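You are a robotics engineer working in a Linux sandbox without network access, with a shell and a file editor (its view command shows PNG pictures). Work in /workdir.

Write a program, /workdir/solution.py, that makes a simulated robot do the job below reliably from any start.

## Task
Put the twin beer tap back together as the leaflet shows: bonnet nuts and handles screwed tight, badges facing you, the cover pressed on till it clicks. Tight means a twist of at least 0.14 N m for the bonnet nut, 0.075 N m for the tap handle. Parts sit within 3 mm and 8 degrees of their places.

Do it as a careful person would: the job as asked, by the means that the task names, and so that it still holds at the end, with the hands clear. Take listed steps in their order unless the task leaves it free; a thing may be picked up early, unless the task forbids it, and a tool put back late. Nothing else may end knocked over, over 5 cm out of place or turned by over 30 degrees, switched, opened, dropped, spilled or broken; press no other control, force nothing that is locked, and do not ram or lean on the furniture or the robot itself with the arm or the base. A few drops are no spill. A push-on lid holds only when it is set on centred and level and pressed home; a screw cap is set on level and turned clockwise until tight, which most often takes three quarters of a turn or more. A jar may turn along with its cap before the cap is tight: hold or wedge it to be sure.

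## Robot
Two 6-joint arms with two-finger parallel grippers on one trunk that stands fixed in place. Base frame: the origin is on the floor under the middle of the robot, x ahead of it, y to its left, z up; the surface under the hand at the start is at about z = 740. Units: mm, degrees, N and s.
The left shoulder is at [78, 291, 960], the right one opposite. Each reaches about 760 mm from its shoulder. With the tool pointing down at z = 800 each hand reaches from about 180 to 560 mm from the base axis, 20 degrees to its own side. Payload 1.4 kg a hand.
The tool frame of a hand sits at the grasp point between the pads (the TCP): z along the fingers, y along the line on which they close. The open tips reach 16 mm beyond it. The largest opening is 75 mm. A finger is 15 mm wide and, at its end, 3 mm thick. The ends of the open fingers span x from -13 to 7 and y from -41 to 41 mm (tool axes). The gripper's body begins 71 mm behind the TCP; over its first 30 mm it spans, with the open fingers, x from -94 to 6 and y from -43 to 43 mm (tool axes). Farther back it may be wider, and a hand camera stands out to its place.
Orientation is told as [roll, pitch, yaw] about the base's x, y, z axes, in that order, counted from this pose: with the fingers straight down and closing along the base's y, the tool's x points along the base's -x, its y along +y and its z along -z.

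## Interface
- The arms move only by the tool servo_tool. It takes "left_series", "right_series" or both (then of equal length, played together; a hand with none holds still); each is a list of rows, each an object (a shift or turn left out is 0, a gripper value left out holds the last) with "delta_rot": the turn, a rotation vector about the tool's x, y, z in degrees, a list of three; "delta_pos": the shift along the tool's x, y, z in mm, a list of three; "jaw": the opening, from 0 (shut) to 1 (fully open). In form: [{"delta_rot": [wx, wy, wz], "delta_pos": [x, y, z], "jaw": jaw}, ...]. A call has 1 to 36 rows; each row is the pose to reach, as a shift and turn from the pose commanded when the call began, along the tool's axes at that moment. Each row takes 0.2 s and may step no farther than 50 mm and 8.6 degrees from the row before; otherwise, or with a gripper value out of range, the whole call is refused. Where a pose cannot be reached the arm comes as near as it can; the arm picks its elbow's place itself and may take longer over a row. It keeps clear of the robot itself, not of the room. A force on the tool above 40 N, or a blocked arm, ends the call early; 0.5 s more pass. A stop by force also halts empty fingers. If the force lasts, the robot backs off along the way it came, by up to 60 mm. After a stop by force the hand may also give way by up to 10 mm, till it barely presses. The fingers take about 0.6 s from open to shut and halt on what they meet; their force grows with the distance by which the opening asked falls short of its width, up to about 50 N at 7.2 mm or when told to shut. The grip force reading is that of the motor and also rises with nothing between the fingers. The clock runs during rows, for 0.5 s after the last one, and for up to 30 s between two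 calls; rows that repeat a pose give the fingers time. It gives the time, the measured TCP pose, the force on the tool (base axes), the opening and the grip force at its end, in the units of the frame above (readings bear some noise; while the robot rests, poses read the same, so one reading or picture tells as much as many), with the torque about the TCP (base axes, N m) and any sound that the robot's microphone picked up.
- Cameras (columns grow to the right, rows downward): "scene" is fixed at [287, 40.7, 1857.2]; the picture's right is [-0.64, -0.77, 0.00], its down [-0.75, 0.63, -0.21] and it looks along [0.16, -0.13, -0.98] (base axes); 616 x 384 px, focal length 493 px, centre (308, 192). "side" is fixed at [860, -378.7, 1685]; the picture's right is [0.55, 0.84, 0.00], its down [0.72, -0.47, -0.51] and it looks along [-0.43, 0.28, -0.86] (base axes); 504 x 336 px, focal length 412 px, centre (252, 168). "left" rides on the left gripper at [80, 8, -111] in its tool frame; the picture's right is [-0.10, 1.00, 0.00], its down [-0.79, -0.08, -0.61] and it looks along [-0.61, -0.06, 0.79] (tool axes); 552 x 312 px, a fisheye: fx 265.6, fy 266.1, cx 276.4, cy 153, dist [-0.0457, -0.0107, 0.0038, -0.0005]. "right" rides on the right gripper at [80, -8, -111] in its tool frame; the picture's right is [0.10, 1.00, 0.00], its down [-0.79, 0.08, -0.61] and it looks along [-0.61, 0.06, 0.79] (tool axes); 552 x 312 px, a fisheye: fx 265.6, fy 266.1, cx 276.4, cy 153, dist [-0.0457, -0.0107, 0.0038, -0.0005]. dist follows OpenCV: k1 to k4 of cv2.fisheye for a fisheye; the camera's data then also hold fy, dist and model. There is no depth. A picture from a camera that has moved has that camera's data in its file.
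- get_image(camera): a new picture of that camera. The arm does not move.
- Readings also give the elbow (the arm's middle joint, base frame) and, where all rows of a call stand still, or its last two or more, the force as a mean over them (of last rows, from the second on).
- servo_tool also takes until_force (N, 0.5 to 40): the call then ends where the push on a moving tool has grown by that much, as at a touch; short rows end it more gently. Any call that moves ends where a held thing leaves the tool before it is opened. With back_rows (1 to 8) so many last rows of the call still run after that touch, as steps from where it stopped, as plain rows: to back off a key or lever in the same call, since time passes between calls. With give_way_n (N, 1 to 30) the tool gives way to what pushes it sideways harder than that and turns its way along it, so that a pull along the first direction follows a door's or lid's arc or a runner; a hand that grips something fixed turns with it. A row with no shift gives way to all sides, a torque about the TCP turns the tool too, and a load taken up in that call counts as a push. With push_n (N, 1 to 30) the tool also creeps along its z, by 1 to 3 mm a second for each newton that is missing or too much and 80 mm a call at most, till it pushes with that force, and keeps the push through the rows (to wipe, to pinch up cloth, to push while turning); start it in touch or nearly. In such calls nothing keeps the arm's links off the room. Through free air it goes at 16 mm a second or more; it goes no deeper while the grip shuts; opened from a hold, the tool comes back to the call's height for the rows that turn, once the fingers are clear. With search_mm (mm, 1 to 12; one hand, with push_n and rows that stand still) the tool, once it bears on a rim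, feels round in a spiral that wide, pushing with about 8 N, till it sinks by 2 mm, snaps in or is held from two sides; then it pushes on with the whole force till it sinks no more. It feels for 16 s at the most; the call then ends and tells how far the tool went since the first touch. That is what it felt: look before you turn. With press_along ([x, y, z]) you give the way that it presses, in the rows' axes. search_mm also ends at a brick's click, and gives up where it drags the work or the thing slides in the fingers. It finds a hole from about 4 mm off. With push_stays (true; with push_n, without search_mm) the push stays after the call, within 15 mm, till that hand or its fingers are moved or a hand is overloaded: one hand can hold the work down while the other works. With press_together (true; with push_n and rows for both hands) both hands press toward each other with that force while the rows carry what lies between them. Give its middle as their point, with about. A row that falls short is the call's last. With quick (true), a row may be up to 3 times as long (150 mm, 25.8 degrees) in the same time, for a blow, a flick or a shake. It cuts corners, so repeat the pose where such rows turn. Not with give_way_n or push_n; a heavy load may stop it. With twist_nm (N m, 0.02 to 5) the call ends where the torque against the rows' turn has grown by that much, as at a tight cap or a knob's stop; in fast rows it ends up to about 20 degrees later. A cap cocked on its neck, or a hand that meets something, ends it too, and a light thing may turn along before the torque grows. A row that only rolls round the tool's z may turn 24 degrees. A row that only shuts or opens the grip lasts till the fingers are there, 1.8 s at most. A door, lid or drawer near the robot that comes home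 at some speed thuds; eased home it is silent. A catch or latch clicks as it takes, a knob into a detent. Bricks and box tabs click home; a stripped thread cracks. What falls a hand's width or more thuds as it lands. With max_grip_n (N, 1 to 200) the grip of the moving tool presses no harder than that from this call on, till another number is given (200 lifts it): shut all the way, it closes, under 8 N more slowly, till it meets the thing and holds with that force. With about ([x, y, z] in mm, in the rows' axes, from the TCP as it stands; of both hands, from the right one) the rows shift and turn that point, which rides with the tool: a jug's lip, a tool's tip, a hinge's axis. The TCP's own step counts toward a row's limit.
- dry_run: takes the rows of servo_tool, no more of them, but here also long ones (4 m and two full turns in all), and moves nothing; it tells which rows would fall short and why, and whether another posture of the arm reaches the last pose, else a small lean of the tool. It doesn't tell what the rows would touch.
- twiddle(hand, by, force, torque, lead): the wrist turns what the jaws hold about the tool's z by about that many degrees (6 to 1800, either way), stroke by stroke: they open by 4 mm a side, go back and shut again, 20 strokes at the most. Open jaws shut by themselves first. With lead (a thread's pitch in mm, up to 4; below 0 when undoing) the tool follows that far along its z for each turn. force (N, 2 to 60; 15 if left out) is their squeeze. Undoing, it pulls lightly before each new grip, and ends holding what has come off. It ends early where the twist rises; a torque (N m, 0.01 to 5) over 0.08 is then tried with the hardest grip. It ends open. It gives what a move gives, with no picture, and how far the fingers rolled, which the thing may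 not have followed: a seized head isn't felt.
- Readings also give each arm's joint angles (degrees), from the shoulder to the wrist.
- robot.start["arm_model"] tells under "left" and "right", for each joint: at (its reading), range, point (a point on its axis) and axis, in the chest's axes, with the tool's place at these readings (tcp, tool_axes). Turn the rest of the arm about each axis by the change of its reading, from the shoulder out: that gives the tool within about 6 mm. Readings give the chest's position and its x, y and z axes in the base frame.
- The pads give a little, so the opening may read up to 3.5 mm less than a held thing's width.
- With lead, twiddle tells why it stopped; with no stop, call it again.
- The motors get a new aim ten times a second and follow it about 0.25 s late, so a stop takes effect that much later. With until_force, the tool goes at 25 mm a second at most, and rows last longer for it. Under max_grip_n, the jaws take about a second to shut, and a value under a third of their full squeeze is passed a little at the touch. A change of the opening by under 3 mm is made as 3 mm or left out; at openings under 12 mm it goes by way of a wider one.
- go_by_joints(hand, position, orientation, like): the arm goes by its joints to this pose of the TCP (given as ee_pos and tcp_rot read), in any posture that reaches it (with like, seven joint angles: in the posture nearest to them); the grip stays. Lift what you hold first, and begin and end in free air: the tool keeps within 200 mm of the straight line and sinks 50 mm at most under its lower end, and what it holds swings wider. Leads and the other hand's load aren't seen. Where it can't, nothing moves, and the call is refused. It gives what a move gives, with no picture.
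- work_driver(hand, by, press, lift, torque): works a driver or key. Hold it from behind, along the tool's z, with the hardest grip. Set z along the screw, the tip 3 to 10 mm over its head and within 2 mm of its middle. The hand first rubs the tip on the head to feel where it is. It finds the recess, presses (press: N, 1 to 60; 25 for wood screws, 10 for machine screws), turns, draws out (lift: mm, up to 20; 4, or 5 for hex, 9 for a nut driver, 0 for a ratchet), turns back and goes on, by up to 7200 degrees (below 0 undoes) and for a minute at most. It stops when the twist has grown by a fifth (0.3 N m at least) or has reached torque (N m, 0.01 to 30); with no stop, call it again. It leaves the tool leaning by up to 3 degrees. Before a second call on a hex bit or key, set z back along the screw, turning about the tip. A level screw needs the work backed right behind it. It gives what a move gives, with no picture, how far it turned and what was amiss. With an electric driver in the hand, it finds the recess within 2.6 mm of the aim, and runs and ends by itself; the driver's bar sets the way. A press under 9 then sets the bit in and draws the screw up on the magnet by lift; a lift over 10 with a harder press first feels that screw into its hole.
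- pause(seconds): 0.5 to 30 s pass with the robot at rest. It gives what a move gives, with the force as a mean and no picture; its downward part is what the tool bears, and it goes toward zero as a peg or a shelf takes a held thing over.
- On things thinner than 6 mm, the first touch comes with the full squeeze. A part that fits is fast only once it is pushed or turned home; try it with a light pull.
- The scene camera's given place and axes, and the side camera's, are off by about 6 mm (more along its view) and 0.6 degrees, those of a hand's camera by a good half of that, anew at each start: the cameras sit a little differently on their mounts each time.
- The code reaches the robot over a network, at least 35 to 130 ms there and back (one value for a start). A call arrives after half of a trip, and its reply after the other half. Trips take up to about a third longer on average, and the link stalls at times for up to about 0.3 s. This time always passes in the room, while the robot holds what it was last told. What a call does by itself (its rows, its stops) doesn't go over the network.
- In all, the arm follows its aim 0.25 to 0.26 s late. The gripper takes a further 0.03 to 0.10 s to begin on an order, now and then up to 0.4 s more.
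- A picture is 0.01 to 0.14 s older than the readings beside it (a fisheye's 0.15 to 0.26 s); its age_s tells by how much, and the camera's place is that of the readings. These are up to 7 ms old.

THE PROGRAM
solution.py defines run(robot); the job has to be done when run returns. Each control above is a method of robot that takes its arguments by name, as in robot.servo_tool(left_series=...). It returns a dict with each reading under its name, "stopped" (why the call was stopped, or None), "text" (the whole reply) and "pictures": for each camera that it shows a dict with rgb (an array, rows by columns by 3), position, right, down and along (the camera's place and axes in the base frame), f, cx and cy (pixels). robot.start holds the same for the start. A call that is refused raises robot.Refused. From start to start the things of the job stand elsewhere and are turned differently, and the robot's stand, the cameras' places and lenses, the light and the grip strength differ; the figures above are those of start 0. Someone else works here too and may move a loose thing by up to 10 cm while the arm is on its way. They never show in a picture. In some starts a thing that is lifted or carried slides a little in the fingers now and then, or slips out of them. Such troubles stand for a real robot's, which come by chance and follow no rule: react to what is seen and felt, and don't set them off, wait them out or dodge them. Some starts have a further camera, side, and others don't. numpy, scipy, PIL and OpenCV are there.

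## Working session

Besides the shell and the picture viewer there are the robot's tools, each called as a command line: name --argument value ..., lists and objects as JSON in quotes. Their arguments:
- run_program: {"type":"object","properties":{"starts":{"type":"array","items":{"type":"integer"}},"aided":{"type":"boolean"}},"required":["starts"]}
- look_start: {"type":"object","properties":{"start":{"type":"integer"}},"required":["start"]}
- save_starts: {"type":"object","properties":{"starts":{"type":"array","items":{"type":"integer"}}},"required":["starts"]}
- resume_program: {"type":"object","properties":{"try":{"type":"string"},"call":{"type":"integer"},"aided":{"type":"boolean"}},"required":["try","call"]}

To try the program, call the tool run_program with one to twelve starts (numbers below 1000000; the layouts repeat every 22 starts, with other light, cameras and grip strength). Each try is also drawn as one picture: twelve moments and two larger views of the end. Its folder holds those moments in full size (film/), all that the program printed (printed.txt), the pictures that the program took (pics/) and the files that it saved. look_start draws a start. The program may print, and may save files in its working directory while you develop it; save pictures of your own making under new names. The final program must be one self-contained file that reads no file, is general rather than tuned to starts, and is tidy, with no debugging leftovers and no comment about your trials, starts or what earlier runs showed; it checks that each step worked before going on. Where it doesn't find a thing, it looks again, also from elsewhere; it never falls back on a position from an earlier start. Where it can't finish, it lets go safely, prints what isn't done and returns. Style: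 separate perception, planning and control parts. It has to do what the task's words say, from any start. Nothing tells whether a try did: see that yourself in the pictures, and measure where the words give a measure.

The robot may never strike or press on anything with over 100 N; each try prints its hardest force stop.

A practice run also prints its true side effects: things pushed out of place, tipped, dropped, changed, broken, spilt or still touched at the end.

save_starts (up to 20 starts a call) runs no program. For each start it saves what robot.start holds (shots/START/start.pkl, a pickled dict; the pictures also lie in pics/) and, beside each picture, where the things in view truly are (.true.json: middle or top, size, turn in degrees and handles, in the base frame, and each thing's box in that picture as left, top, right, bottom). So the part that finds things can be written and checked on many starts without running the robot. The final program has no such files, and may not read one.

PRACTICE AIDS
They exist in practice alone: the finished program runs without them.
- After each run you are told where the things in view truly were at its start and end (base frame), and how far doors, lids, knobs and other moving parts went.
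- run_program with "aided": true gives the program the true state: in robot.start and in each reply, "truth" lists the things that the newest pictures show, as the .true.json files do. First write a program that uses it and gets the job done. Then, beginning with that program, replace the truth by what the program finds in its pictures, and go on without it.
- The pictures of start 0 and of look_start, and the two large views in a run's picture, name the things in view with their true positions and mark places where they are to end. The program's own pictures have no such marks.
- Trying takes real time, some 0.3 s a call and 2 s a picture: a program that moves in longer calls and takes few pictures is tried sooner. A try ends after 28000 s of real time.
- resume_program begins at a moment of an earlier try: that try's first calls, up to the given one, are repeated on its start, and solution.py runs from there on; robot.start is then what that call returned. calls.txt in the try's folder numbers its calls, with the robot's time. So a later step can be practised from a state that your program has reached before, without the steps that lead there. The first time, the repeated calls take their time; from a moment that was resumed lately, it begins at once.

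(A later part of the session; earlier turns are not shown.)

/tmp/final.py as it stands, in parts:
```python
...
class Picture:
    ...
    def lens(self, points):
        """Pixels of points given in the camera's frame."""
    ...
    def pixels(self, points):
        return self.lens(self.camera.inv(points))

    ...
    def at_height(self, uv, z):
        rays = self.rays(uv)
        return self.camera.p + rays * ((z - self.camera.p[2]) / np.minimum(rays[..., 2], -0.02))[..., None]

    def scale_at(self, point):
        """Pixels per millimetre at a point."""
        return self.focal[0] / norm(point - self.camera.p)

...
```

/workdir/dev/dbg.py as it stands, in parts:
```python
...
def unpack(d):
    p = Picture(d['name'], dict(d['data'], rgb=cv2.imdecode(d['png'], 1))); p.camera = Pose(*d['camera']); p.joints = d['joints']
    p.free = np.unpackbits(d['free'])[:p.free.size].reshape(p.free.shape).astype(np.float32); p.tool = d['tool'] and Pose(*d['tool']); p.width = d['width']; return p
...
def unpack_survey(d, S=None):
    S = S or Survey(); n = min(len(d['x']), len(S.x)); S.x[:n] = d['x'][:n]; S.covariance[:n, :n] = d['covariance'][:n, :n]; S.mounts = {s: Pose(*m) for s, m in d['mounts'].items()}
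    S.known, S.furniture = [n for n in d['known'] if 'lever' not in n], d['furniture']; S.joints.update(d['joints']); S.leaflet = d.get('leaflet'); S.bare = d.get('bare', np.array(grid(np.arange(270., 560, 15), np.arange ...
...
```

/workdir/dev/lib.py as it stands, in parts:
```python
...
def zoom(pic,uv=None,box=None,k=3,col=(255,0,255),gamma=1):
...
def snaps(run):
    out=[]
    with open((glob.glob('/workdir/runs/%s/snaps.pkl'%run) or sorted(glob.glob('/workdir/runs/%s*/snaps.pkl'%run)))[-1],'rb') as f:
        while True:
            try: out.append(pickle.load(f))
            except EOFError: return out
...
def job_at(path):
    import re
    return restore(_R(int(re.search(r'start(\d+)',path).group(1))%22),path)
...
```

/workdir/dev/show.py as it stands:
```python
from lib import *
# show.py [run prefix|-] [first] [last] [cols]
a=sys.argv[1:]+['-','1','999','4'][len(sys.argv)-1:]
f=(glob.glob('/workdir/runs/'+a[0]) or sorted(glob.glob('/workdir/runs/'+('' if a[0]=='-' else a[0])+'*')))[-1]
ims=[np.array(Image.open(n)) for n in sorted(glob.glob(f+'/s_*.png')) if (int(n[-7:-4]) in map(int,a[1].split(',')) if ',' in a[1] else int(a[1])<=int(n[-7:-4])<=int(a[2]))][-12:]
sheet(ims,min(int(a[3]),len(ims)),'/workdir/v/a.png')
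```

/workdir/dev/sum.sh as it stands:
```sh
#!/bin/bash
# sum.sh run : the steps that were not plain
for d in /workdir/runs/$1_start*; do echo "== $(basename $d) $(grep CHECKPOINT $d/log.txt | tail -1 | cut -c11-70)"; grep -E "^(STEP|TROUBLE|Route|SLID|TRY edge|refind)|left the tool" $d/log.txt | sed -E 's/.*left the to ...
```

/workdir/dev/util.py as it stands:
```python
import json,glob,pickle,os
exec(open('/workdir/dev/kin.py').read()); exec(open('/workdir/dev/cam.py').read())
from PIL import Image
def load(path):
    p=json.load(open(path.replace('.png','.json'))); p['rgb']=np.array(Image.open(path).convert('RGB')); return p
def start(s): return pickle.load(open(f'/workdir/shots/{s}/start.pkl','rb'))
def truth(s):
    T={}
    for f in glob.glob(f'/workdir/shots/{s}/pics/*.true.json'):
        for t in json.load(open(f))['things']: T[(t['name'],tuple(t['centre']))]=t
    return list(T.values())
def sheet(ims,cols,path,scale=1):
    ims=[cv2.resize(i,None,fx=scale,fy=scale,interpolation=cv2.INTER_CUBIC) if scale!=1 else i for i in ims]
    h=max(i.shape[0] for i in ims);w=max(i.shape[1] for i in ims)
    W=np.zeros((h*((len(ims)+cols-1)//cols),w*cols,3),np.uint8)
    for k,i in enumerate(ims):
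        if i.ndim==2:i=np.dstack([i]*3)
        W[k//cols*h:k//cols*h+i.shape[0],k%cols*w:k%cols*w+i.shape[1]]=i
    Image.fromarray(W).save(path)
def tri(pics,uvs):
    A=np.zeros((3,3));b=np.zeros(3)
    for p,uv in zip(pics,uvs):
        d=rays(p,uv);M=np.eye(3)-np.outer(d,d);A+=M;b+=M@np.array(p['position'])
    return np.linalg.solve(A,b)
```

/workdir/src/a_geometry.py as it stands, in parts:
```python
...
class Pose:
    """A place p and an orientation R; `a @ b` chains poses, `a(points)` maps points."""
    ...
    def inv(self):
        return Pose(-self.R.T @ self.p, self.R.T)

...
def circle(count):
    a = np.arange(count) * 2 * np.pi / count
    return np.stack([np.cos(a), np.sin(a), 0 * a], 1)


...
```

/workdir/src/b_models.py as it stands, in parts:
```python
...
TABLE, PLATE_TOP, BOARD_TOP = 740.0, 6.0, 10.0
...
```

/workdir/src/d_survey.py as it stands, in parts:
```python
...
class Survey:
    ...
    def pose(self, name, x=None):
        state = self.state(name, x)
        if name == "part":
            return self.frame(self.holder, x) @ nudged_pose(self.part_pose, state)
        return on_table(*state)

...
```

run_program --starts '[58,45,46,47,48,49,50,51]'

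```text
start 58: the program ran to its end; ended at 1351 s after 735 calls; force stops 0; side effects: none; picture: runs/072_start58/film.png
truly, at the start (base frame, mm): seat ring middle [431.0, 256.0, 750.0], turned -150.0 degrees; ball lever middle [466.0, 127.0, 788.0], turned -96.0 degrees; friction ring middle [545.0, 161.0, 744.0], turned -12.0 degrees; beer badge middle [458.0, 53.0, 783.0], turned -96.0 degrees; seat ring middle [320.0, -161.0, 746.0], turned 142.0 degrees; ball lever middle [487.0, -425.0, 788.0], turned -90.0 degrees; friction ring middle [550.0, -350.0, 744.0], turned 7.0 degrees; water badge middle [487.0, -350.0, 783.0], turned -90.0 degrees; bonnet nut middle [404.0, 292.0, 757.0], turned 10.0 degrees; tap handle middle [297.0, -1.0, 751.0], turned -10.0 degrees; bonnet nut middle [316.0, -259.0, 757.0], turned -87.0 degrees; tap handle middle [377.0, -507.0, 760.0], turned 82.0 degrees; manifold cover middle [231.0, -374.0, 747.0], turned 6.0 degrees; parts board middle [426.0, 132.0, 759.0], turned -96.0 degrees; parts board middle [447.0, -425.0, 759.0], turned -90.0 degrees
truly, at the end (base frame, mm): ball lever middle [456.0, -90.0, 855.0], turned -91.0 degrees; friction ring middle [457.0, -91.0, 858.0], turned -35.0 degrees; beer badge middle [532.0, -90.0, 861.0], turned -91.0 degrees; seat ring middle [457.0, -230.0, 839.0], turned 121.0 degrees; ball lever middle [456.0, -231.0, 855.0], turned -91.0 degrees; friction ring middle [456.0, -231.0, 858.0], turned 80.0 degrees; water badge middle [532.0, -230.0, 861.0], turned -90.0 degrees; bonnet nut middle [457.0, -90.0, 849.0], turned -176.0 degrees; tap handle middle [456.0, -90.0, 922.0], turned -149.0 degrees; bonnet nut middle [457.0, -230.0, 849.0], turned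 -117.0 degrees; tap handle middle [456.0, -231.0, 922.0], turned 160.0 degrees; manifold cover middle [532.0, -160.0, 843.0], turned 66.0 degrees; parts board middle [426.0, 132.0, 759.0], turned -96.0 degrees; parts board middle [447.0, -425.0, 759.0], turned -90.0 degrees

start 45: the program ran to its end; ended at 871 s after 517 calls; force stops 0; side effects: none; picture: runs/072_start45/film.png
truly, at the start (base frame, mm): seat ring middle [370.0, -96.0, 746.0], turned 100.0 degrees; ball lever middle [509.0, 276.0, 788.0], turned -90.0 degrees; friction ring middle [570.0, 47.0, 750.0], turned -111.0 degrees; beer badge middle [509.0, 201.0, 783.0], turned -90.0 degrees; seat ring middle [390.0, -431.0, 746.0], turned -55.0 degrees; ball lever middle [448.0, -271.0, 788.0], turned -97.0 degrees; friction ring middle [481.0, -337.0, 751.0], turned 155.0 degrees; water badge middle [457.0, -197.0, 783.0], turned -97.0 degrees; bonnet nut middle [315.0, 61.0, 757.0], turned -160.0 degrees; tap handle middle [382.0, 6.0, 751.0], turned 96.0 degrees; bonnet nut middle [408.0, -184.0, 767.0], turned 87.0 degrees; tap handle middle [587.0, -322.0, 751.0], turned -73.0 degrees; manifold cover middle [241.0, 0.0, 747.0], turned 32.0 degrees; parts board middle [469.0, 276.0, 759.0], turned -90.0 degrees; parts board middle [408.0, -266.0, 759.0], turned -97.0 degrees
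truly, at the end (base frame, mm): seat ring middle [457.0, 60.0, 839.0], turned 120.0 degrees; ball lever middle [456.0, 59.0, 855.0], turned -90.0 degrees; friction ring middle [825.0, 87.0, 751.0], turned 178.0 degrees; beer badge middle [509.0, 201.0, 783.0], turned -90.0 degrees; seat ring middle [457.0, -80.0, 839.0], turned 0.0 degrees; ball lever middle [458.0, -80.0, 855.0], turned -90.0 degrees; friction ring middle [456.0, 59.0, 858.0], turned -160.0 degrees; water badge middle [456.0, -197.0, 783.0], turned -97.0 degrees; bonnet nut middle [315.0, 61.0, 757.0], turned -160.0 degrees; tap handle middle [382.0, 6.0, 751.0], turned 96.0 degrees; bonnet nut middle [408.0, -184.0, 767.0], turned 87.0 degrees; tap handle middle [587.0, -322.0, 751.0], turned -73.0 degrees; manifold cover middle [532.0, -10.0, 843.0], turned -58.0 degrees; parts board middle [408.0, -266.0, 759.0], turned -97.0 degrees; parts board middle [469.0, 276.0, 759.0], turned -90.0 degrees
Stopped: no friction ring could be found.
Not done: right friction ring, left bonnet nut, right bonnet nut, left handle, right handle, left badge, right badge.

start 46: the program ran to its end; ended at 1481 s after 816 calls; force stops 0; side effects: none; picture: runs/072_start46/film.png
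truly, at the start (base frame, mm): seat ring middle [296.0, -50.0, 746.0], turned -62.0 degrees; ball lever middle [599.0, 245.0, 788.0], turned -95.0 degrees; friction ring middle [359.0, 289.0, 744.0], turned -177.0 degrees; beer badge middle [592.0, 170.0, 783.0], turned -95.0 degrees; seat ring middle [327.0, 49.0, 746.0], turned 167.0 degrees; ball lever middle [464.0, -308.0, 788.0], turned -104.0 degrees; friction ring middle [401.0, 109.0, 744.0], turned -117.0 degrees; water badge middle [482.0, -235.0, 783.0], turned -104.0 degrees; bonnet nut middle [406.0, 371.0, 757.0], turned -97.0 degrees; tap handle middle [500.0, 196.0, 761.0], turned -106.0 degrees; bonnet nut middle [328.0, -313.0, 762.0], turned 86.0 degrees; tap handle middle [610.0, -159.0, 751.0], turned 173.0 degrees; manifold cover middle [392.0, -22.0, 747.0], turned 158.0 degrees; parts board middle [425.0, -299.0, 759.0], turned -104.0 degrees; parts board middle [559.0, 248.0, 759.0], turned -95.0 degrees
truly, at the end (base frame, mm): ball lever middle [456.0, 60.0, 855.0], turned -92.0 degrees; beer badge middle [532.0, 60.0, 861.0], turned -89.0 degrees; ball lever middle [456.0, -81.0, 855.0], turned -90.0 degrees; water badge middle [532.0, -79.0, 861.0], turned -90.0 degrees; bonnet nut middle [457.0, 60.0, 849.0], turned -138.0 degrees; tap handle middle [456.0, 60.0, 922.0], turned 165.0 degrees; bonnet nut middle [457.0, -80.0, 849.0], turned -172.0 degrees; tap handle middle [456.0, -81.0, 922.0], turned -15.0 degrees; manifold cover middle [532.0, -10.0, 843.0], turned 167.0 degrees; parts board middle [425.0, -299.0, 759.0], turned -104.0 degrees; parts board middle [559.0, 248.0, 759.0], turned -95.0 degrees

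start 47: the program ran to its end; ended at 1674 s after 893 calls; force stops 0; side effects: none; picture: runs/072_start47/film.png
truly, at the start (base frame, mm): seat ring middle [608.0, 162.0, 746.0], turned 105.0 degrees; ball lever middle [498.0, 266.0, 788.0], turned -91.0 degrees; friction ring middle [347.0, 169.0, 744.0], turned 82.0 degrees; beer badge middle [496.0, 192.0, 783.0], turned -91.0 degrees; seat ring middle [327.0, 22.0, 746.0], turned 138.0 degrees; ball lever middle [417.0, -335.0, 788.0], turned -115.0 degrees; friction ring middle [586.0, -77.0, 744.0], turned 100.0 degrees; water badge middle [449.0, -267.0, 783.0], turned -115.0 degrees; bonnet nut middle [365.0, 105.0, 757.0], turned 31.0 degrees; tap handle middle [303.0, 207.0, 751.0], turned -25.0 degrees; bonnet nut middle [407.0, -107.0, 757.0], turned -2.0 degrees; tap handle middle [301.0, -265.0, 756.0], turned -140.0 degrees; manifold cover middle [262.0, -85.0, 747.0], turned -165.0 degrees; parts board middle [458.0, 267.0, 759.0], turned -91.0 degrees; parts board middle [381.0, -317.0, 759.0], turned -115.0 degrees
truly, at the end (base frame, mm): ball lever middle [457.0, 60.0, 855.0], turned -92.0 degrees; beer badge middle [532.0, 59.0, 861.0], turned -89.0 degrees; seat ring middle [457.0, -80.0, 839.0], turned 118.0 degrees; ball lever middle [457.0, -80.0, 855.0], turned -93.0 degrees; friction ring middle [458.0, -81.0, 858.0], turned 100.0 degrees; water badge middle [532.0, -80.0, 861.0], turned -90.0 degrees; bonnet nut middle [457.0, 60.0, 849.0], turned 31.0 degrees; tap handle middle [457.0, 60.0, 922.0], turned -145.0 degrees; bonnet nut middle [457.0, -80.0, 849.0], turned -22.0 degrees; tap handle middle [457.0, -80.0, 922.0], turned 130.0 degrees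; manifold cover middle [532.0, -10.0, 843.0], turned -107.0 degrees; parts board middle [381.0, -317.0, 759.0], turned -115.0 degrees; parts board middle [458.0, 267.0, 759.0], turned -91.0 degrees

start 48: the program ran to its end; ended at 1339 s after 727 calls; force stops 0; side effects: none; picture: runs/072_start48/film.png
truly, at the start (base frame, mm): seat ring middle [249.0, 481.0, 756.0], turned -26.0 degrees; ball lever middle [297.0, 541.0, 788.0], turned -77.0 degrees; friction ring middle [189.0, 243.0, 744.0], turned -117.0 degrees; beer badge middle [313.0, 468.0, 783.0], turned -77.0 degrees; seat ring middle [561.0, 73.0, 746.0], turned 150.0 degrees; ball lever middle [691.0, 216.0, 788.0], turned -52.0 degrees; friction ring middle [366.0, 258.0, 744.0], turned -81.0 degrees; water badge middle [645.0, 275.0, 783.0], turned -52.0 degrees; bonnet nut middle [222.0, 611.0, 767.0], turned -99.0 degrees; tap handle middle [363.0, 447.0, 751.0], turned -25.0 degrees; bonnet nut middle [581.0, 274.0, 767.0], turned -59.0 degrees; tap handle middle [511.0, 41.0, 751.0], turned -101.0 degrees; manifold cover middle [392.0, 182.0, 747.0], turned -54.0 degrees; parts board middle [257.0, 532.0, 759.0], turned -77.0 degrees
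truly, at the end (base frame, mm): seat ring middle [387.0, 401.0, 839.0], turned 14.0 degrees; ball lever middle [387.0, 400.0, 855.0], turned -47.0 degrees; friction ring middle [387.0, 400.0, 858.0], turned 53.0 degrees; beer badge middle [440.0, 454.0, 861.0], turned -45.0 degrees; seat ring middle [486.0, 302.0, 839.0], turned 165.0 degrees; ball lever middle [485.0, 302.0, 855.0], turned -46.0 degrees; friction ring middle [485.0, 301.0, 858.0], turned -119.0 degrees; water badge middle [539.0, 355.0, 861.0], turned -45.0 degrees; bonnet nut middle [387.0, 401.0, 849.0], turned -135.0 degrees; tap handle middle [387.0, 400.0, 922.0], turned 142.0 degrees; bonnet nut middle [486.0, 302.0, 849.0], turned -84.0 degrees; tap handle middle [485.0, 302.0, 922.0], turned -155.0 degrees; manifold cover middle [489.0, 404.0, 843.0], turned -19.0 degrees; parts board middle [257.0, 532.0, 759.0], turned -78.0 degrees

start 49: the program ran to its end; ended at 1451 s after 824 calls; force stops 0; side effects: none; picture: runs/072_start49/film.png
truly, at the start (base frame, mm): seat ring middle [346.0, -180.0, 746.0], turned -101.0 degrees; ball lever middle [575.0, 172.0, 788.0], turned -73.0 degrees; friction ring middle [643.0, 62.0, 749.0], turned -100.0 degrees; beer badge middle [597.0, 100.0, 783.0], turned -73.0 degrees; seat ring middle [524.0, -241.0, 746.0], turned -74.0 degrees; ball lever middle [403.0, -386.0, 788.0], turned -64.0 degrees; friction ring middle [636.0, -259.0, 744.0], turned -69.0 degrees; water badge middle [370.0, -318.0, 783.0], turned -64.0 degrees; bonnet nut middle [340.0, -40.0, 757.0], turned -28.0 degrees; tap handle middle [469.0, 293.0, 751.0], turned 108.0 degrees; bonnet nut middle [401.0, -495.0, 767.0], turned -153.0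 degrees; tap handle middle [569.0, -233.0, 756.0], turned -78.0 degrees; manifold cover middle [423.0, -132.0, 747.0], turned 10.0 degrees; parts board middle [367.0, -403.0, 759.0], turned -64.0 degrees; parts board middle [536.0, 160.0, 759.0], turned -73.0 degrees
truly, at the end (base frame, mm): seat ring middle [457.0, -40.0, 839.0], turned -120.0 degrees; ball lever middle [457.0, -40.0, 855.0], turned -90.0 degrees; friction ring middle [457.0, -40.0, 858.0], turned -91.0 degrees; beer badge middle [533.0, -41.0, 861.0], turned -89.0 degrees; seat ring middle [457.0, -180.0, 839.0], turned 1.0 degrees; ball lever middle [456.0, -181.0, 855.0], turned -90.0 degrees; friction ring middle [456.0, -181.0, 858.0], turned -57.0 degrees; water badge middle [532.0, -180.0, 861.0], turned -91.0 degrees; bonnet nut middle [457.0, -40.0, 849.0], turned -47.0 degrees; tap handle middle [457.0, -40.0, 922.0], turned 17.0 degrees; bonnet nut middle [457.0, -180.0, 849.0], turned -162.0 degrees; tap handle middle [456.0, -181.0, 922.0], turned -150.0 degrees; manifold cover middle [532.0, -110.0, 843.0], turned 50.0 degrees; parts board middle [367.0, -403.0, 759.0], turned -64.0 degrees; parts board middle [536.0, 160.0, 759.0], turned -73.0 degrees

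start 50: the program ran to its end; ended at 1408 s after 832 calls; force stops 0; side effects: none; picture: runs/072_start50/film.png
truly, at the start (base frame, mm): seat ring middle [456.0, 319.0, 756.0], turned 29.0 degrees; ball lever middle [463.0, 233.0, 788.0], turned -63.0 degrees; friction ring middle [384.0, -11.0, 744.0], turned 25.0 degrees; beer badge middle [497.0, 167.0, 783.0], turned -63.0 degrees; seat ring middle [436.0, -456.0, 746.0], turned 15.0 degrees; ball lever middle [587.0, -325.0, 788.0], turned -90.0 degrees; friction ring middle [473.0, -78.0, 744.0], turned 169.0 degrees; water badge middle [587.0, -250.0, 783.0], turned -90.0 degrees; bonnet nut middle [528.0, -33.0, 757.0], turned 47.0 degrees; tap handle middle [465.0, 132.0, 760.0], turned 98.0 degrees; bonnet nut middle [513.0, -179.0, 756.0], turned -8.0 degrees; tap handle middle [675.0, -304.0, 751.0], turned -157.0 degrees; manifold cover middle [364.0, -214.0, 747.0], turned -128.0 degrees; parts board middle [427.0, 215.0, 759.0], turned -63.0 degrees; parts board middle [547.0, -325.0, 759.0], turned -90.0 degrees
truly, at the end (base frame, mm): seat ring middle [557.0, 10.0, 839.0], turned -1.0 degrees; ball lever middle [556.0, 10.0, 855.0], turned -91.0 degrees; friction ring middle [557.0, 10.0, 858.0], turned 30.0 degrees; beer badge middle [631.0, 9.0, 861.0], turned -88.0 degrees; seat ring middle [557.0, -130.0, 839.0], turned 59.0 degrees; ball lever middle [556.0, -131.0, 855.0], turned -90.0 degrees; friction ring middle [556.0, -130.0, 858.0], turned 157.0 degrees; water badge middle [633.0, -129.0, 861.0], turned -90.0 degrees; bonnet nut middle [557.0, 10.0, 849.0], turned 47.0 degrees; tap handle middle [556.0, 10.0, 922.0], turned 126.0 degrees;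 bonnet nut middle [557.0, -130.0, 849.0], turned -132.0 degrees; tap handle middle [556.0, -131.0, 922.0], turned -141.0 degrees; manifold cover middle [632.0, -60.0, 843.0], turned -149.0 degrees; parts board middle [427.0, 215.0, 759.0], turned -63.0 degrees; parts board middle [547.0, -325.0, 759.0], turned -90.0 degrees

start 51: the program ran to its end; ended at 1869 s after 1031 calls; force stops 0; side effects: none; picture: runs/072_start51/film.png
truly, at the start (base frame, mm): seat ring middle [303.0, 132.0, 746.0], turned 115.0 degrees; ball lever middle [523.0, 123.0, 788.0], turned -96.0 degrees; friction ring middle [716.0, 6.0, 744.0], turned 164.0 degrees; beer badge middle [514.0, 49.0, 783.0], turned -96.0 degrees; seat ring middle [325.0, -523.0, 746.0], turned -125.0 degrees; ball lever middle [537.0, -425.0, 788.0], turned -90.0 degrees; friction ring middle [618.0, -358.0, 744.0], turned 148.0 degrees; water badge middle [537.0, -350.0, 783.0], turned -90.0 degrees; bonnet nut middle [509.0, 185.0, 767.0], turned -128.0 degrees; tap handle middle [629.0, 82.0, 751.0], turned 76.0 degrees; bonnet nut middle [681.0, -534.0, 757.0], turned -133.0 degrees; tap handle middle [371.0, -435.0, 751.0], turned 30.0 degrees; manifold cover middle [454.0, -194.0, 747.0], turned 18.0 degrees; parts board middle [497.0, -425.0, 759.0], turned -90.0 degrees
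truly, at the end (base frame, mm): ball lever middle [506.0, -91.0, 855.0], turned -90.0 degrees; friction ring middle [507.0, -231.0, 858.0], turned 82.0 degrees; beer badge middle [582.0, -90.0, 861.0], turned -89.0 degrees; ball lever middle [506.0, -230.0, 855.0], turned -90.0 degrees; water badge middle [582.0, -230.0, 861.0], turned -90.0 degrees; bonnet nut middle [507.0, -90.0, 849.0], turned -159.0 degrees; tap handle middle [506.0, -91.0, 922.0], turned -72.0 degrees; bonnet nut middle [507.0, -230.0, 849.0], turned -101.0 degrees; tap handle middle [506.0, -230.0, 922.0], turned 122.0 degrees; manifold cover middle [582.0, -160.0, 843.0], turned 58.0 degrees; parts board middle [497.0, -425.0, 759.0], turned -90.0 degrees; parts board middle [483.0, 128.0, 759.0], turned -96.0 degrees
```

```bash
cd /workdir; dev/sum.sh 072 420; dev/sum.sh 071 420; awk '/STEP friction ring right/{f=1} f' runs/072_start45/log.txt | grep -v "improve\|slide?\|^stock\|^measure" | head -60 | cut -c1-175
```

```text
== 072_start45  7 call 261 real 294 cpu 62 rss 451
friction ring left: fric drag 6.24 left 50 50 [38 57 10] 0 | fric fit 1.28 right 4 50 [-52 -327 12] 49 | e | 
friction ring right: fric drag 5.9 left 50 50 [35 73 10] 0 | fric drag 4.26 left 45 45 [35 86 12] 7 | fric drag 3.98 left 44 44 [38 85 10] 0 | fric drag 11.46 left 66 66 [221 98 10] 89 | !the friction ring is no longer where it was | fric drag 32.07 left 61 61 [221 100 10] 90 | !no friction ring could be found | TROUBLE FATAL Traceback most recent call last: | 
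== 072_start46  0 call 815 real 911 cpu 142 rss 450
seat ring left: seat fit 0.74 left 11 10 [-205 59 6] 1 | e | e | e | 
seat ring right: seat fit 0.64 right 10 10 [-237 -41 6] 0 | e | e | e | 
handle right: hand fit 2.15 right 37 50 [78 -148 10] 87 | DROP | !the handle slipped out of the fingers | hand fit 2.32 right 38 50 [79 -144 10] 88 | !the handle is no longer where it was | hand fit 2.43 right 37 50 [79 -144 10] 87 | e | 
== 072_start47  0 call 892 real 1027 cpu 165 rss 455
seat ring left: seat fit 1.09 left 21 20 [75 172 6] 1 | e | e | e | e | e | e | e | e | e | e | e | e | e | e | !the seat ring does not go into its place | seat fit 0.76 left 10 10 [-152 505 6] 0 | e | e | e | 
seat ring right: seat fit 0.69 right 10 10 [-206 32 6] 1 | e | e | e | e | e | e | e | 
friction ring right: fric drag 3.44 right 47 47 [55 -67 4] 0 | fric fit 1.04 right 20 20 [56 -143 4] 0 | e | 
== 072_start48  0 call 726 real 849 cpu 135 rss 374
friction ring left: fric drag 3.85 left 53 53 [-327 98 4] 1 | fric fit 3.81 left 30 30 [-316 65 4] 0 | e | 
handle left: hand drag 2.82 left 29 29 [-59 119 10] 88 | hand fit 1.22 left 27 60 [-5 163 10] 87 | e | 
badge right: badg fit 1.33 left 28 28 [18 -202 44] 0 | e | refind [0.79 0.76] | !the badge sits askew | badg fit 1.31 left 30 30 [-3 -71 120] 6 | e | refind [0.79 0.75] | 
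== 072_start49  0 call 823 real 913 cpu 151 rss 452
seat ring left: seat fit 0.82 right 10 10 [-187 -70 6] 1 | e | e | e | 
seat ring right: seat fit 1.4 right 10 10 [-8 -132 6] 0 | !the fingers missed the seat ring | seat fit 0.93 right 1 0 [10 -166 6] 1 | e | e | 
friction ring left: fric rest 6.88 left 37 30 [110 172 10] 32 | fric fit 1.93 left 30 60 [-160 184 10] 90 | e | 
handle right: hand rest 2.55 right 16 10 [40 -125 10] 87 | hand fit 0.85 right 27 60 [-231 38 11] 87 | e | 
== 072_start50  0 call 831 real 910 cpu 145 rss 454
friction ring left: fric fit 0.95 left 30 30 [-248 49 4] 0 | e | e | e | 
bonnet nut right: bonn rest 4.38 right 41 41 [-120 -119 17] 90 | bonn fit 1.84 right 21 70 [-292 15 17] 88 | refind [0.69 0.66] | 
handle right: hand rest 3.62 right 33 30 [43 -244 10] 87 | hand fit 0.56 right 7 80 [-292 15 10] 87 | e | 
== 072_start51  0 call 1030 real 1139 cpu 211 rss 486
friction ring left: fric drag 29.09 left 56 56 [134 166 4] 0 | fric drag 28.93 left 55 55 [133 175 4] 0 | fric drag 28.67 left 51 51 [129 186 4] 0 | hand rest 2.75 left 38 40 [47 242 10] 87 | fric fit 1.02 right 20 20 [37 -199 4] 0 | e | e | e | 
friction ring right: fric drag 3.13 left 50 50 [101 220 4] 0 | fric rest 2.06 left 30 30 [29 260 4] 1 | fric fit 0.7 right 10 10 [-233 223 4] 0 | e | 
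== 072_start58  0 call 734 real 858 cpu 133 rss 450
seat ring right: seat fit 0.64 right 0 0 [-212 -1 6] 0 | e | e | e | 
badge left: badg fit 1.44 left 36 36 [-75 213 44] 0 | e | refind [0.67 0.67] | !the badge sits askew | badg fit 1.38 right 28 31 [-0 71 120] 6 | e | refind [0.67 0.61] | 
== 071_start61  0 call 893 real 948 cpu 186 rss 451
seat ring right: seat inf [-424 53 9] 54 | !no hand can take the seat ring from where it lies | seat rest 4.26 left 41 40 [-34 109 12] 1 | seat fit 0.7 right 10 10 [-279 28 6] 0 | e | 
bonnet nut left: bonn rest 3.53 left 50 40 [-215 186 17] 90 | bonn fit 0.92 left 21 20 [-262 41 17] 1 | refind [0.73 0.69] | 
handle left: hand rest 2.4 left 15 10 [43 213 10] 87 | hand fit 0.6 left 7 80 [-264 43 10] 87 | e | 
STEP friction ring right
  send r 15 to [241.8, -289.4, 1008.0] err [-0.1, 0.4, -1.1] [-0.2, -0.1, -0.0] F [2.6, 0.5, 0.2] T [0.0, -0.04, -0.01] w 34.3 0.0  
  send l 12 to [525.3, 163.1, 840.6] err [-0.7, 1.4, -0.1] [0.1, 0.4, 0.5] F [-6.0, 0.6, 0.7] T [0.07, 0.06, 0.06] w 0.0 34.8  
  send l 7 to [560.1, 151.9, 861.7] err [0.1, -0.2, 0.7] [-0.2, 0.2, 0.1] F [-6.3, 1.5, -0.2] T [-0.04, 0.02, 0.02] w 0.0 35.2  
inspect friction ring [569.55, 62.01, 749.84] 0.21 0.81
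Route fric drag 5.9 ('left', 50, 50) [35.0, 73.0, 10.0] 0
  send l 21 to [572.6, 78.0, 812.2] err [1.2, 1.9, -0.2] [0.3, -0.6, -0.2] F [-7.1, 0.2, 1.4] T [0.04, -0.03, -0.02] w 0.0 34.6  
  send l 2 to [569.9, 74.4, 811.7] err [0.0, 1.2, -0.5] [0.4, -0.2, -0.1] F [3.4, -0.5, -0.1] T [0.01, -0.04, -0.02] w 0.0 35.3  
T 56 fricti - fit 0.00 off [-0.3, -76.2, 5.6] tilt 0 F [3, 0, 0]
  send l 4 to [571.3, 74.9, 785.2] err [0.8, 1.3, -0.2] [0.5, -0.2, 0.1] F [1.9, -0.4, 0.4] T [0.05, 0.02, 0.04] w 0.0 35.0  
T 57 fricti - fit 0.69 off [0.4, -76.6, 5.6] tilt 0 F [2, 0, 0]
  send l 3 to [570.8, 75.0, 773.6] err [-0.2, 1.6, 1.9] [0.6, -0.1, 0.1] F [-2.2, 1.6, 2.1] T [0.07, 0.03, 0.02] w 0.0 35.2  
  send l 2 to [571.4, 74.7, 772.0] err [-0.0, 1.3, 1.3] [0.6, 0.1, 0.2] F [-6.9, 0.7, 1.9] T [0.03, 0.05, 0.02] w 0.0 35.0  
  send l 3 to [571.3, 74.8, 767.5] err [-0.3, 1.3, 1.6] [0.6, 0.1, 0.1] F [-3.4, 0.3, 1.4] T [0.03, 0.06, 0.01] w 0.0 34.7  
  send l 33 to [571.6, 151.6, 751.9] err [0.5, -1.2, 2.7] [-0.3, 0.1, 0.2] F [4.1, -0.2, 1.2] T [0.04, 0.05, 0.03] w 0.0 35.0  
  send l 6 to [571.0, 149.4, 802.7] err [-1.3, 0.9, -2.2] [0.4, 0.0, -0.1] F [3.5, -0.7, -2.2] T [0.04, -0.03, 0.02] w 0.0 35.0  
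  send l 13 to [542.3, 158.9, 820.1] err [1.4, -0.8, -1.7] [-0.3, -0.0, 0.5] F [4.8, -1.4, -0.9] T [-0.05, -0.05, 0.04] w 0.0 34.4  
  send l 9 to [507.9, 131.9, 886.0] err [0.4, 0.3, 0.6] [-0.2, -0.0, -0.5] F [0.3, -1.2, 0.3] T [-0.08, -0.03, -0.03] w 0.0 35.4  
inspect friction ring [563.75, 157.03, 744.25] 0.0 0.0
  send l 12 to [526.2, 161.8, 859.1] err [-1.6, 1.2, -1.9] [0.3, 0.4, 0.1] F [5.4, -1.4, 0.1] T [0.05, 0.06, 0.04] w 0.0 35.3  
  send l 18 to [371.9, -1.6, 879.8] err [-2.1, 0.5, -0.8] [0.1, 0.6, -0.4] F [2.2, -2.7, -0.4] T [-0.01, 0.07, -0.03] w 0.0 35.1  
inspect friction ring [568.82, 74.9, 751.63] 6.93 0.8
Route fric drag 4.26 ('left', 45, 45) [35.0, 86.0, 12.0] 7
  send l 16 to [571.4, 88.1, 815.7] err [0.0, 0.8, 0.3] [0.5, 0.2, 0.2] F [-6.9, 0.0, 1.0] T [0.03, 0.02, 0.03] w 0.0 34.7  
  send l 2 to [572.7, 88.2, 815.1] err [0.4, 1.3, 0.4] [0.5, -0.2, 0.1] F [-7.3, -0.1, 1.2] T [0.05, -0.01, -0.03] w 0.0 34.5  
T 58 fricti - fit 0.62 off [0.9, -75.9, 5.0] tilt 5 F [-7, 0, 1]
  send l 4 to [570.9, 87.2, 785.2] err [-0.0, 0.8, -1.5] [0.5, 0.1, -0.2] F [6.5, -1.4, -1.4] T [0.04, 0.05, 0.04] w 0.0 35.0  
T 59 fricti - fit 0.75 off [1.2, -75.9, 4.9] tilt 4 F [6, -1, -1]
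  send l 3 to [569.9, 87.5, 774.1] err [-0.9, 0.9, -0.0] [0.2, -0.1, -0.0] F [3.6, -1.0, -0.4] T [0.06, 0.03, -0.02] w 0.0 35.3  
  send l 2 to [571.8, 87.0, 775.3] err [0.1, 0.5, 1.4] [0.1, -0.3, -0.1] F [-6.5, 0.0, 1.3] T [0.0, 0.0, 0.0] w 0.0 35.4  
  send l 2 to [571.8, 87.2, 775.0] err [0.3, 0.5, 1.9] [-0.0, -0.4, -0.1] F [-4.0, 0.0, 1.9] T [-0.02, 0.01, 0.0] w 0.0 34.9  
  send l 3 to [571.3, 86.9, 770.5] err [0.0, 0.1, 2.8] [0.0, -0.2, -0.1] F [-5.1, 0.0, 1.8] T [-0.02, -0.01, 0.02] w 0.0 34.7  
  send l 2 to [571.0, 87.0, 770.2] err [-0.3, -0.1, 3.2] [-0.0, 0.0, -0.2] F [-0.5, 0.6, 2.0] T [-0.03, 0.05, 0.03] w 0.0 35.5  
  send l 2 to [570.9, 87.6, 768.9] err [-0.6, 0.3, 2.5] [-0.1, 0.1, -0.2] F [-6.3, -0.1, 0.3] T [-0.01, 0.0, -0.03] w 0.0 35.0  
  send l 33 to [571.8, 168.3, 753.0] err [1.7, 0.4, 1.7] [0.2, 0.0, 0.3] F [-6.4, -0.7, 1.2] T [0.04, -0.01, 0.05] w 0.0 35.3  
  send l 6 to [570.7, 164.1, 802.7] err [-1.2, 1.9, -3.1] [0.4, -0.0, 0.1] F [6.6, 1.1, -0.7] T [0.05, 0.0, 0.0] w 0.0 34.5  
  send l 15 to [551.3, 164.8, 829.9] err [-0.3, 0.5, 1.7] [-0.3, 0.1, 0.2] F [-2.5, 0.2, 0.3] T [-0.02, 0.0, 0.04] w 0.0 35.3  
  send l 8 to [480.5, 141.4, 871.2] err [-3.6, 1.2, -2.2] [0.1, 0.4, -0.3] F [1.3, 0.0, -1.1] T [0.02, 0.02, -0.01] w 0.0 35.0  
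inspect friction ring [581.94, 137.51, 750.3] 90.0 0.0
  send l 11 to [534.5, 155.0, 880.0] err [0.4, 1.0, 0.0] [0.3, -0.2, 0.1] F [2.0, -0.3, 1.2] T [0.03, 0.02, 0.04] w 0.0 34.9  
  send l 12 to [375.3, 148.1, 881.0] err [-1.3, 0.8, -1.4] [0.1, 0.2, -0.5] F [3.9, -1.4, -1.2] T [0.02, 0.03, -0.04] w 0.0 35.1  
inspect friction ring [571.83, 74.56, 749.85] 0.03 0.82
Route fric drag 3.98 ('left', 44, 44) [38.0, 85.0, 10.0] 0
  send l 15 to [576.3, 86.1, 814.6] err [0.8, -0.1, 0.9] [0.5, -0.1, 0.4] F [-1.0, 0.6, 1.5] T [0.02, 0.08, 0.02] w 0.0 34.4  
  send l 2 to [575.8, 86.6, 813.5] err [0.5, -0.1, 0.5] [0.4, 0.0, 0.3] F [-2.5, 0.3, 0.3] T [0.03, 0.01, 0.06] w 0.0 35.0  
T 60 fricti - fit 0.68 off [0.5, -74.7, 5.5] tilt 1 F [-2, 0, 0]
  send l 4 to [574.1, 88.9, 786.4] err [-1.1, 1.9, 0.2] [0.5, -0.0, 0.3] F [2.5, -1.1, 0.5] T [0.08, 0.01, 0.0] w 0.0 35.4  
T 61 fricti - fit 0.75 off [0.5, -74.7, 5.5] tilt 1 F [2, -1, 0]
  send l 3 to [575.5, 87.7, 774.9] err [-0.6, 1.7, 2.1] [0.4, -0.2, -0.1] F [-0.8, -0.6, 2.8] T [0.04, 0.08, 0.06] w 0.0 34.9  
  send l 2 to [576.8, 87.3, 773.2] err [0.5, 1.7, 1.3] [0.3, -0.1, -0.2] F [-5.8, 0.7, 1.6] T [0.05, 0.0, 0.0] w 0.0 35.3  
  send l 3 to [575.8, 86.7, 766.9] err [0.0, 1.3, -0.6] [0.0, -0.4, -0.0] F [5.5, -0.9, -0.2] T [0.08, 0.03, 0.03] w 0.0 34.9  
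  send l 2 to [575.4, 86.6, 767.7] err [-0.5, 1.1, -0.8] [-0.1, -0.2, -0.1] F [-1.3, 0.5, -1.0] T [-0.01, -0.03, -0.03] w 0.0 34.8  
  send l 2 to [576.6, 86.1, 769.3] err [0.4, 0.4, 0.3] [-0.2, -0.2, -0.1] F [1.3, 0.0, -1.3] T [-0.04, 0.0, -0.05] w 0.0 35.0  
  send l 33 to [574.8, 168.1, 754.5] err [1.6, 1.6, 0.4] [0.5, -0.1, 0.5] F [1.4, 0.1, 0.5] T [0.06, -0.01, 0.04] w 0.0 35.3  
  send l 6 to [575.1, 161.8, 806.1] err [-0.8, 0.7, -2.2] [0.4, 0.2, -0.1] F [0.3, -0.2, -1.6] T [0.04, -0.02, 0.05] w 0.0 35.0  
  send l 10 to [544.0, 173.2, 820.1] err [1.2, -0.1, -1.5] [-0.2, 0.2, 0.3] F [5.7, -1.1, -1.3] T [-0.01, -0.05, 0.02] w 0.0 35.3  
  send l 10 to [487.2, 142.4, 871.5] err [0.5, 1.8, -0.7] [-0.1, -0.1, -0.4] F [4.4, -1.6, 0.7] T [-0.06, -0.03, -0.04] w 0.0 34.8  
inspect friction ring [551.67, 150.68, 744.25] 0.0 0.01
  send l 11 to [537.7, 155.1, 877.6] err [0.8, 1.0, -0.3] [0.2, -0.5, 0.4] F [-9.9, 1.6, -1.9] T [0.0, -0.01, 0.05] w 0.0 34.8  
  send l 7 to [489.8, 145.1, 859.7] err [-1.0, 0.7, -1.2] [0.2, 0.4, -0.5] F [4.5, -0.7, -0.2] T [0.01, 0.02, -0.05] w 0.0 34.8  
```

```bash
cd /workdir; sed -n '/    def leeway/,/^class Route\b/p' src/n_grasps.py; sed -n '/^class Routes/,$p' src/n_grasps.py; grep -n "SHUT_TIPS =" -A1 src/*.py
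```

```text
    def leeway(self, tool):
        """By how much the arm, with its fingers shut, keeps within all its limits; negative if it does not."""
        joints = self.survey.joints_for(self.side, tool)
        return min(self.arm_gap(tool, joints) - 6, 2 * (self.survey.joint_room(self.side, joints) - 4),
                   2 * (self.finger_gap(tool, 2) - 1))

    def touches(self, part):
        """Holds with the shut fingertips on top of a part, the best ones first."""
        kind, random = part.kind, np.random.default_rng(0)
        top = 1 / max(abs(part.pose.axis[2]) / (kind.height / 2), norm(part.pose.axis[:2]) / kind.radius_at(kind.height / 2))

        flat = 0.4 * kind.radius * (abs(part.pose.axis[2]) > 0.95)

        def grasp_with(turn, lean, roll, x, y):
            R = leaning(heading(part.middle - shoulder(self.side)) + turn, lean) @ rz(roll)
            lowness, spot = np.exp(-SHUT_TIPS @ R[2] / 1.5), np.r_[flat * np.sin(np.radians([x, y])), top]
            return Grasp(kind.height / 2, part.pose.R.T @ R, 0, pinch=lowness @ SHUT_TIPS / lowness.sum() - spot @ R)

        tries, rated = random.uniform([-90, -10, -160, -90, -90], [90, 75, 160, 90, 90], (1500, 5)), []
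        for spread in (12, 6, 3, 0):
            rated += [(self.leeway(part.pose @ grasp_with(*angles).pose), angles) for angles in tries]
            rated.sort(key=first, reverse=True)
            tries = np.repeat([angles for _, angles in rated[:30]], 10, 0) + random.normal(0, spread, (300, 5)) * [1, 1, 1, 4, 4]
        grasps, ways = [grasp_with(*angles) for leeway, angles in rated[::4] if leeway > 0], WaysOut(part, self.room, 45, True)
        holds = list(filter(None, (self.hold(grasp, part.pose @ grasp.pose, ways) for grasp in grasps)))
        for hold in holds:
            hold.cost += 8 / max(self.finger_gap(hold.tool.shifted(-2 * UP), 2), 0.5)
        return sorted(holds, key=cost_of)

    def from_above(self, place, pinch, width, sweep):
        """The cost and pose of the best tool that has its point `pinch` at a place and can turn to and fro about it."""
        options = [(np.inf, None)]
        for lean, turn in itertools.product(range(0, 61, 5), range(-60, 61, 15)):
            tool = Pose(place, leaning(heading(place - shoulder(self.side)) + turn, lean)) @ Pose(-pinch)
            poses = [tool.turned(rz(a), place) for a in np.linspace(sweep / 2, -sweep / 2, 5 if sweep else 1)]
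            cost = lean / 40
            for pose in poses + [poses[0].shifted(45 * UP)]:
                if cost < min(options, key=first)[0]:
                    cost = max(cost, lean / 40 + self.posture(pose)) if self.finger_gap(pose, width) > 0.8 else np.inf
            options.append((cost, tool))
        return min(options, key=first)


# ----------------------------------------------------------------------------
# Planning: routes of a part
# ----------------------------------------------------------------------------

class Route:
class Routes:
    """The ways to bring one part to its seat."""

    EASY, DEAD_END = 3.0, 12.0

    def __init__(self, survey, sides, room, part, side):
        self.survey, self.room, self.part, self.kind = survey, room, part, part.kind
        self.reaches = [Reach(survey, hand, room) for hand in sides]
        seat = Part(part.kind, survey.pose("tap") @ seat_of(part.kind, side))
        rise = ENTRY_HEIGHTS[part.kind] - SEAT_HEIGHTS[part.kind]
        self.lift = max(45, rise + 15) if part.guided else 45
        self.fitting = [reach.holds(seat, GRASPS[part.kind], rise + 15, False, ENTRY_TILTS.get(part.kind, 0.0))
                        for reach in self.reaches]

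    def best(self, may_rest):
        """The part's next move: to its seat if that is easy, else to a spot from which it is easier."""
        direct = self.to_seat(self.part)
        if self.kind not in LOOSE_KINDS or direct.cost < (self.EASY if may_rest else np.inf):
            return direct
        route = self.to_table(GRASPS[self.kind], direct.cost - 1) if direct.cost < np.inf else self.aside()
        return route if route.cost < np.inf else direct

    def aside(self):
        """The best route, by whatever means, to a better spot on the table."""
        route = self.to_table(GRASPS[self.kind], np.inf)
        if route.cost == np.inf:
            route = self.to_table(spare_grasps_of(self.kind), np.inf, step=5)
        return route if route.cost < np.inf else self.by_dragging()

    def to_seat(self, part):
        return cheapest(route for reach, places in zip(self.reaches, self.fitting)
                        for route in pairs(reach.holds(part, places, self.lift, True), places, "fit"))

    def to_table(self, grasps, limit, step=10):
        """The best route to a free spot, and an attitude, from which the way to the seat costs less than `limit`."""
        routes = []
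        for reach in self.reaches:
            picks = reach.holds(self.part, grasps, self.lift, True, step=step).values()
            picks = {pick.grasp: pick for pick in sorted(picks, key=lambda pick: pick.cost + pick.grasp.cost * (step < 10))[:30]}
            for rank, spot in enumerate(free_spots(self.survey, self.room, self.kind, reach.side, 3) if picks else ()):
                for rest in rest_choices(self.part, spot):
                    route = cheapest(pairs(picks, reach.holds(rest, picks, 35, False), "rest"))
                    routes.append((route.cost + 0.3 * rank, route, rest))
        best = Route()
        for cost, route, rest in sorted(routes, key=first):
            if cost + 0.8 < best.cost:
                onward = min(self.to_seat(rest).cost, self.DEAD_END)
                route.cost = cost + 1.5 * onward if onward < limit else np.inf
                best = cheapest([best, route])
        return best

    def by_dragging(self):
        """The best route on which the fingertips drag the part to where it can be grasped, or else toward the hand."""
        part, routes = self.part, []
        surface = part.surface + 1.5 * UP
        touches = [reach.touches(part)[:80] for reach in self.reaches]
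        for shift in np.concatenate([circle(12) * length for length in (40, 75, 110)]):
            shares = np.linspace(0.2, 1, 8)
            if min(self.room.solids.distance(surface + share * shift).min() for share in shares) < 0:
                continue
            floor = self.survey.ground(np.array([part.middle, part.middle + shift]))
            end = Part(self.kind, part.pose.shifted(shift + (floor[1] - floor[0]) * UP))
            holds = [hold for reach in self.reaches for hold in reach.holds(end, GRASPS[self.kind], 45, True).values()]
            grasped = min((hold.cost for hold in holds),
                          default=self.DEAD_END + min(norm(end.middle - shoulder(reach.side)) for reach in self.reaches) / 50)
            for reach, picks in zip(self.reaches, touches):
                for pick in picks:
                    place = reach.hold(pick.grasp, end.pose @ pick.grasp.pose, WaysOut(end, self.room, 45, True))
                    line = (pick.tool.toward(place.tool, share) for share in shares[::2]) if place else ()
                    if place and all(reach.posture(tool) < np.inf and reach.finger_gap(tool, 2) > 0.8 for tool in line):
                        routes.append(Route(max(pick.cost, place.cost) + grasped + norm(shift) / 100, pick, place, "drag"))
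                        break
        return cheapest(routes)


def free_spots(survey, room, kind, hand, count=4):
    """Points on the bare table, with room round them, where this hand works at ease."""
    points = survey.bare[survey.bare[:, 0] > 265]
    gaps = room.solids.distance(points + 3 * UP) - kind.height / 2
    offsets = points[:, :2] - shoulder(hand)[:2]
    costs = np.abs(np.linalg.norm(offsets, axis=1) - 370) / 100 + np.abs(points[:, 1]) / 600 + 60 / np.maximum(gaps, 1)
    costs[gaps < 25] = np.inf
    spots = []
    while len(spots) < count and costs.min(initial=np.inf) < np.inf:
        spots.append(points[np.argmin(costs)])
        costs[np.linalg.norm(points - spots[-1], axis=1) < 70] = np.inf
    return spots


def rest_choices(part, spot):
    """The part standing at a spot, lying there in any direction, or, if it is so now, upside down."""
    kind = part.kind
    lying = [Part(kind, Pose(spot + kind.radius * UP - R[:, 2] * kind.height / 2, R)) for R in frames_along(circle(12))]
    standing = Part(kind, Pose(spot))
    return [standing] * (kind is not HANDLE) + lying * (kind is not COVER) + [standing.flipped()] * (part.tilt > 135)
src/n_grasps.py:8:SHUT_TIPS = np.array([(x, y, FINGER_TIP) for x in (-4, 6) for y in (-3.3, 3.3)])
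src/n_grasps.py-9-
```

```bash
cd /workdir; rm -f v/a.png; grep -n "^T .* fricti" runs/072_start45/log.txt | head -3 | cut -c1-60; dev/py show.py 072_start45 47,48,56,57,58,59,60,61 0 4
```

```text
429:T 45 fricti - fit 0.00 off [0.1, -109.7, 5.8] tilt 0 F [
432:T 46 fricti - fit 0.00 off [0.1, -109.7, 5.8] tilt 0 F [
461:T 47 fricti - fit 0.71 off [20.4, -397.1, -104.1] tilt 4
```

View /workdir/v/a.png

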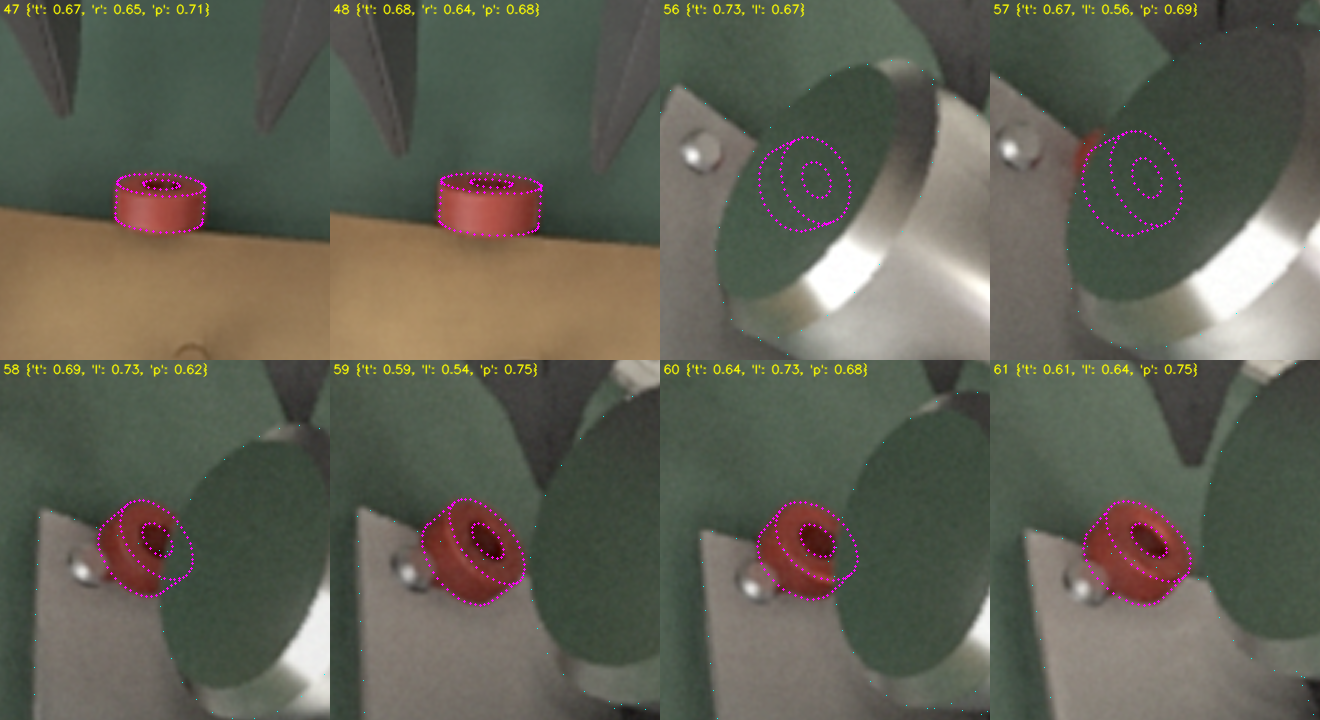

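```bash
cd /workdir; cat > /tmp/c.py <<'E'
from lib import *
J=job_at('072_start45/cp_7.pkl');S=J.cell.survey;tap=S.pose('tap')
SN={s['no']:s for s in snaps('072_start45')};A=np.zeros((3,3));b=np.zeros(3)
for no,(X,Y) in {56:(41,152),57:(29,148),58:(88,207),59:(80,210),60:(95,220),61:(94,222)}.items():
    s=SN[no];p=unpack(s['pic']);uv=p.lens(Pose(*s['seen'])((0,0,10)));u=int(uv[0])-55+(328-X)/3;v=int(uv[1])-60+(358-Y)/3
    print(no,[tap.inv(p.at_height(np.array([u,v]),TABLE+z)).round(1) for z in (6,8)],p.scale_at(tap((30,100,7))))
J=job_at('068_start39/cp_11.pkl');S=J.cell.survey
D=pickle.load(open('/workdir/runs/069_start39/d.pkl','rb'));unpack_survey(D['survey'],S);P=[unpack(d) for d in D['pics']];tap=S.pose('tap');ims=[]
for p in P[:4]:
    for c in ((-46,100),(30,100)):
        uv=p.pixels(tap((*c,7)));pts=np.concatenate([tap(circle(12)*4.5+[*c,z]) for z in (5.6,)])
        ims.append(zoom(p,p.pixels(pts),(int(uv[0])-14,int(uv[1])-14,int(uv[0])+14,int(uv[1])+14),10))
cv2.imwrite('/workdir/v/a.png',np.vstack([np.hstack(ims[0::2]),np.hstack(ims[1::2])])[...,::-1])
E
rm -f v/a.png; dev/py /tmp/c.py
```

```text
56 [array([28.4, 97.7,  6. ]), array([27.2, 98.6,  8. ])] 1.5086951033469482
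57 [array([28.4, 97.7,  6. ]), array([26.9, 98.7,  8. ])] 1.708300525967684
58 [array([28.2, 97.7,  6. ]), array([26.9, 98.9,  8. ])] 1.5021956935277934
59 [array([28.5, 98.4,  6. ]), array([ 26.7, 100. ,   8. ])] 1.7078259111560543
60 [array([29.1, 98.1,  6. ]), array([27.6, 99.3,  8. ])] 1.563977914298626
61 [array([29. , 98.3,  6. ]), array([27. , 99.9,  8. ])] 1.725170143477844
```

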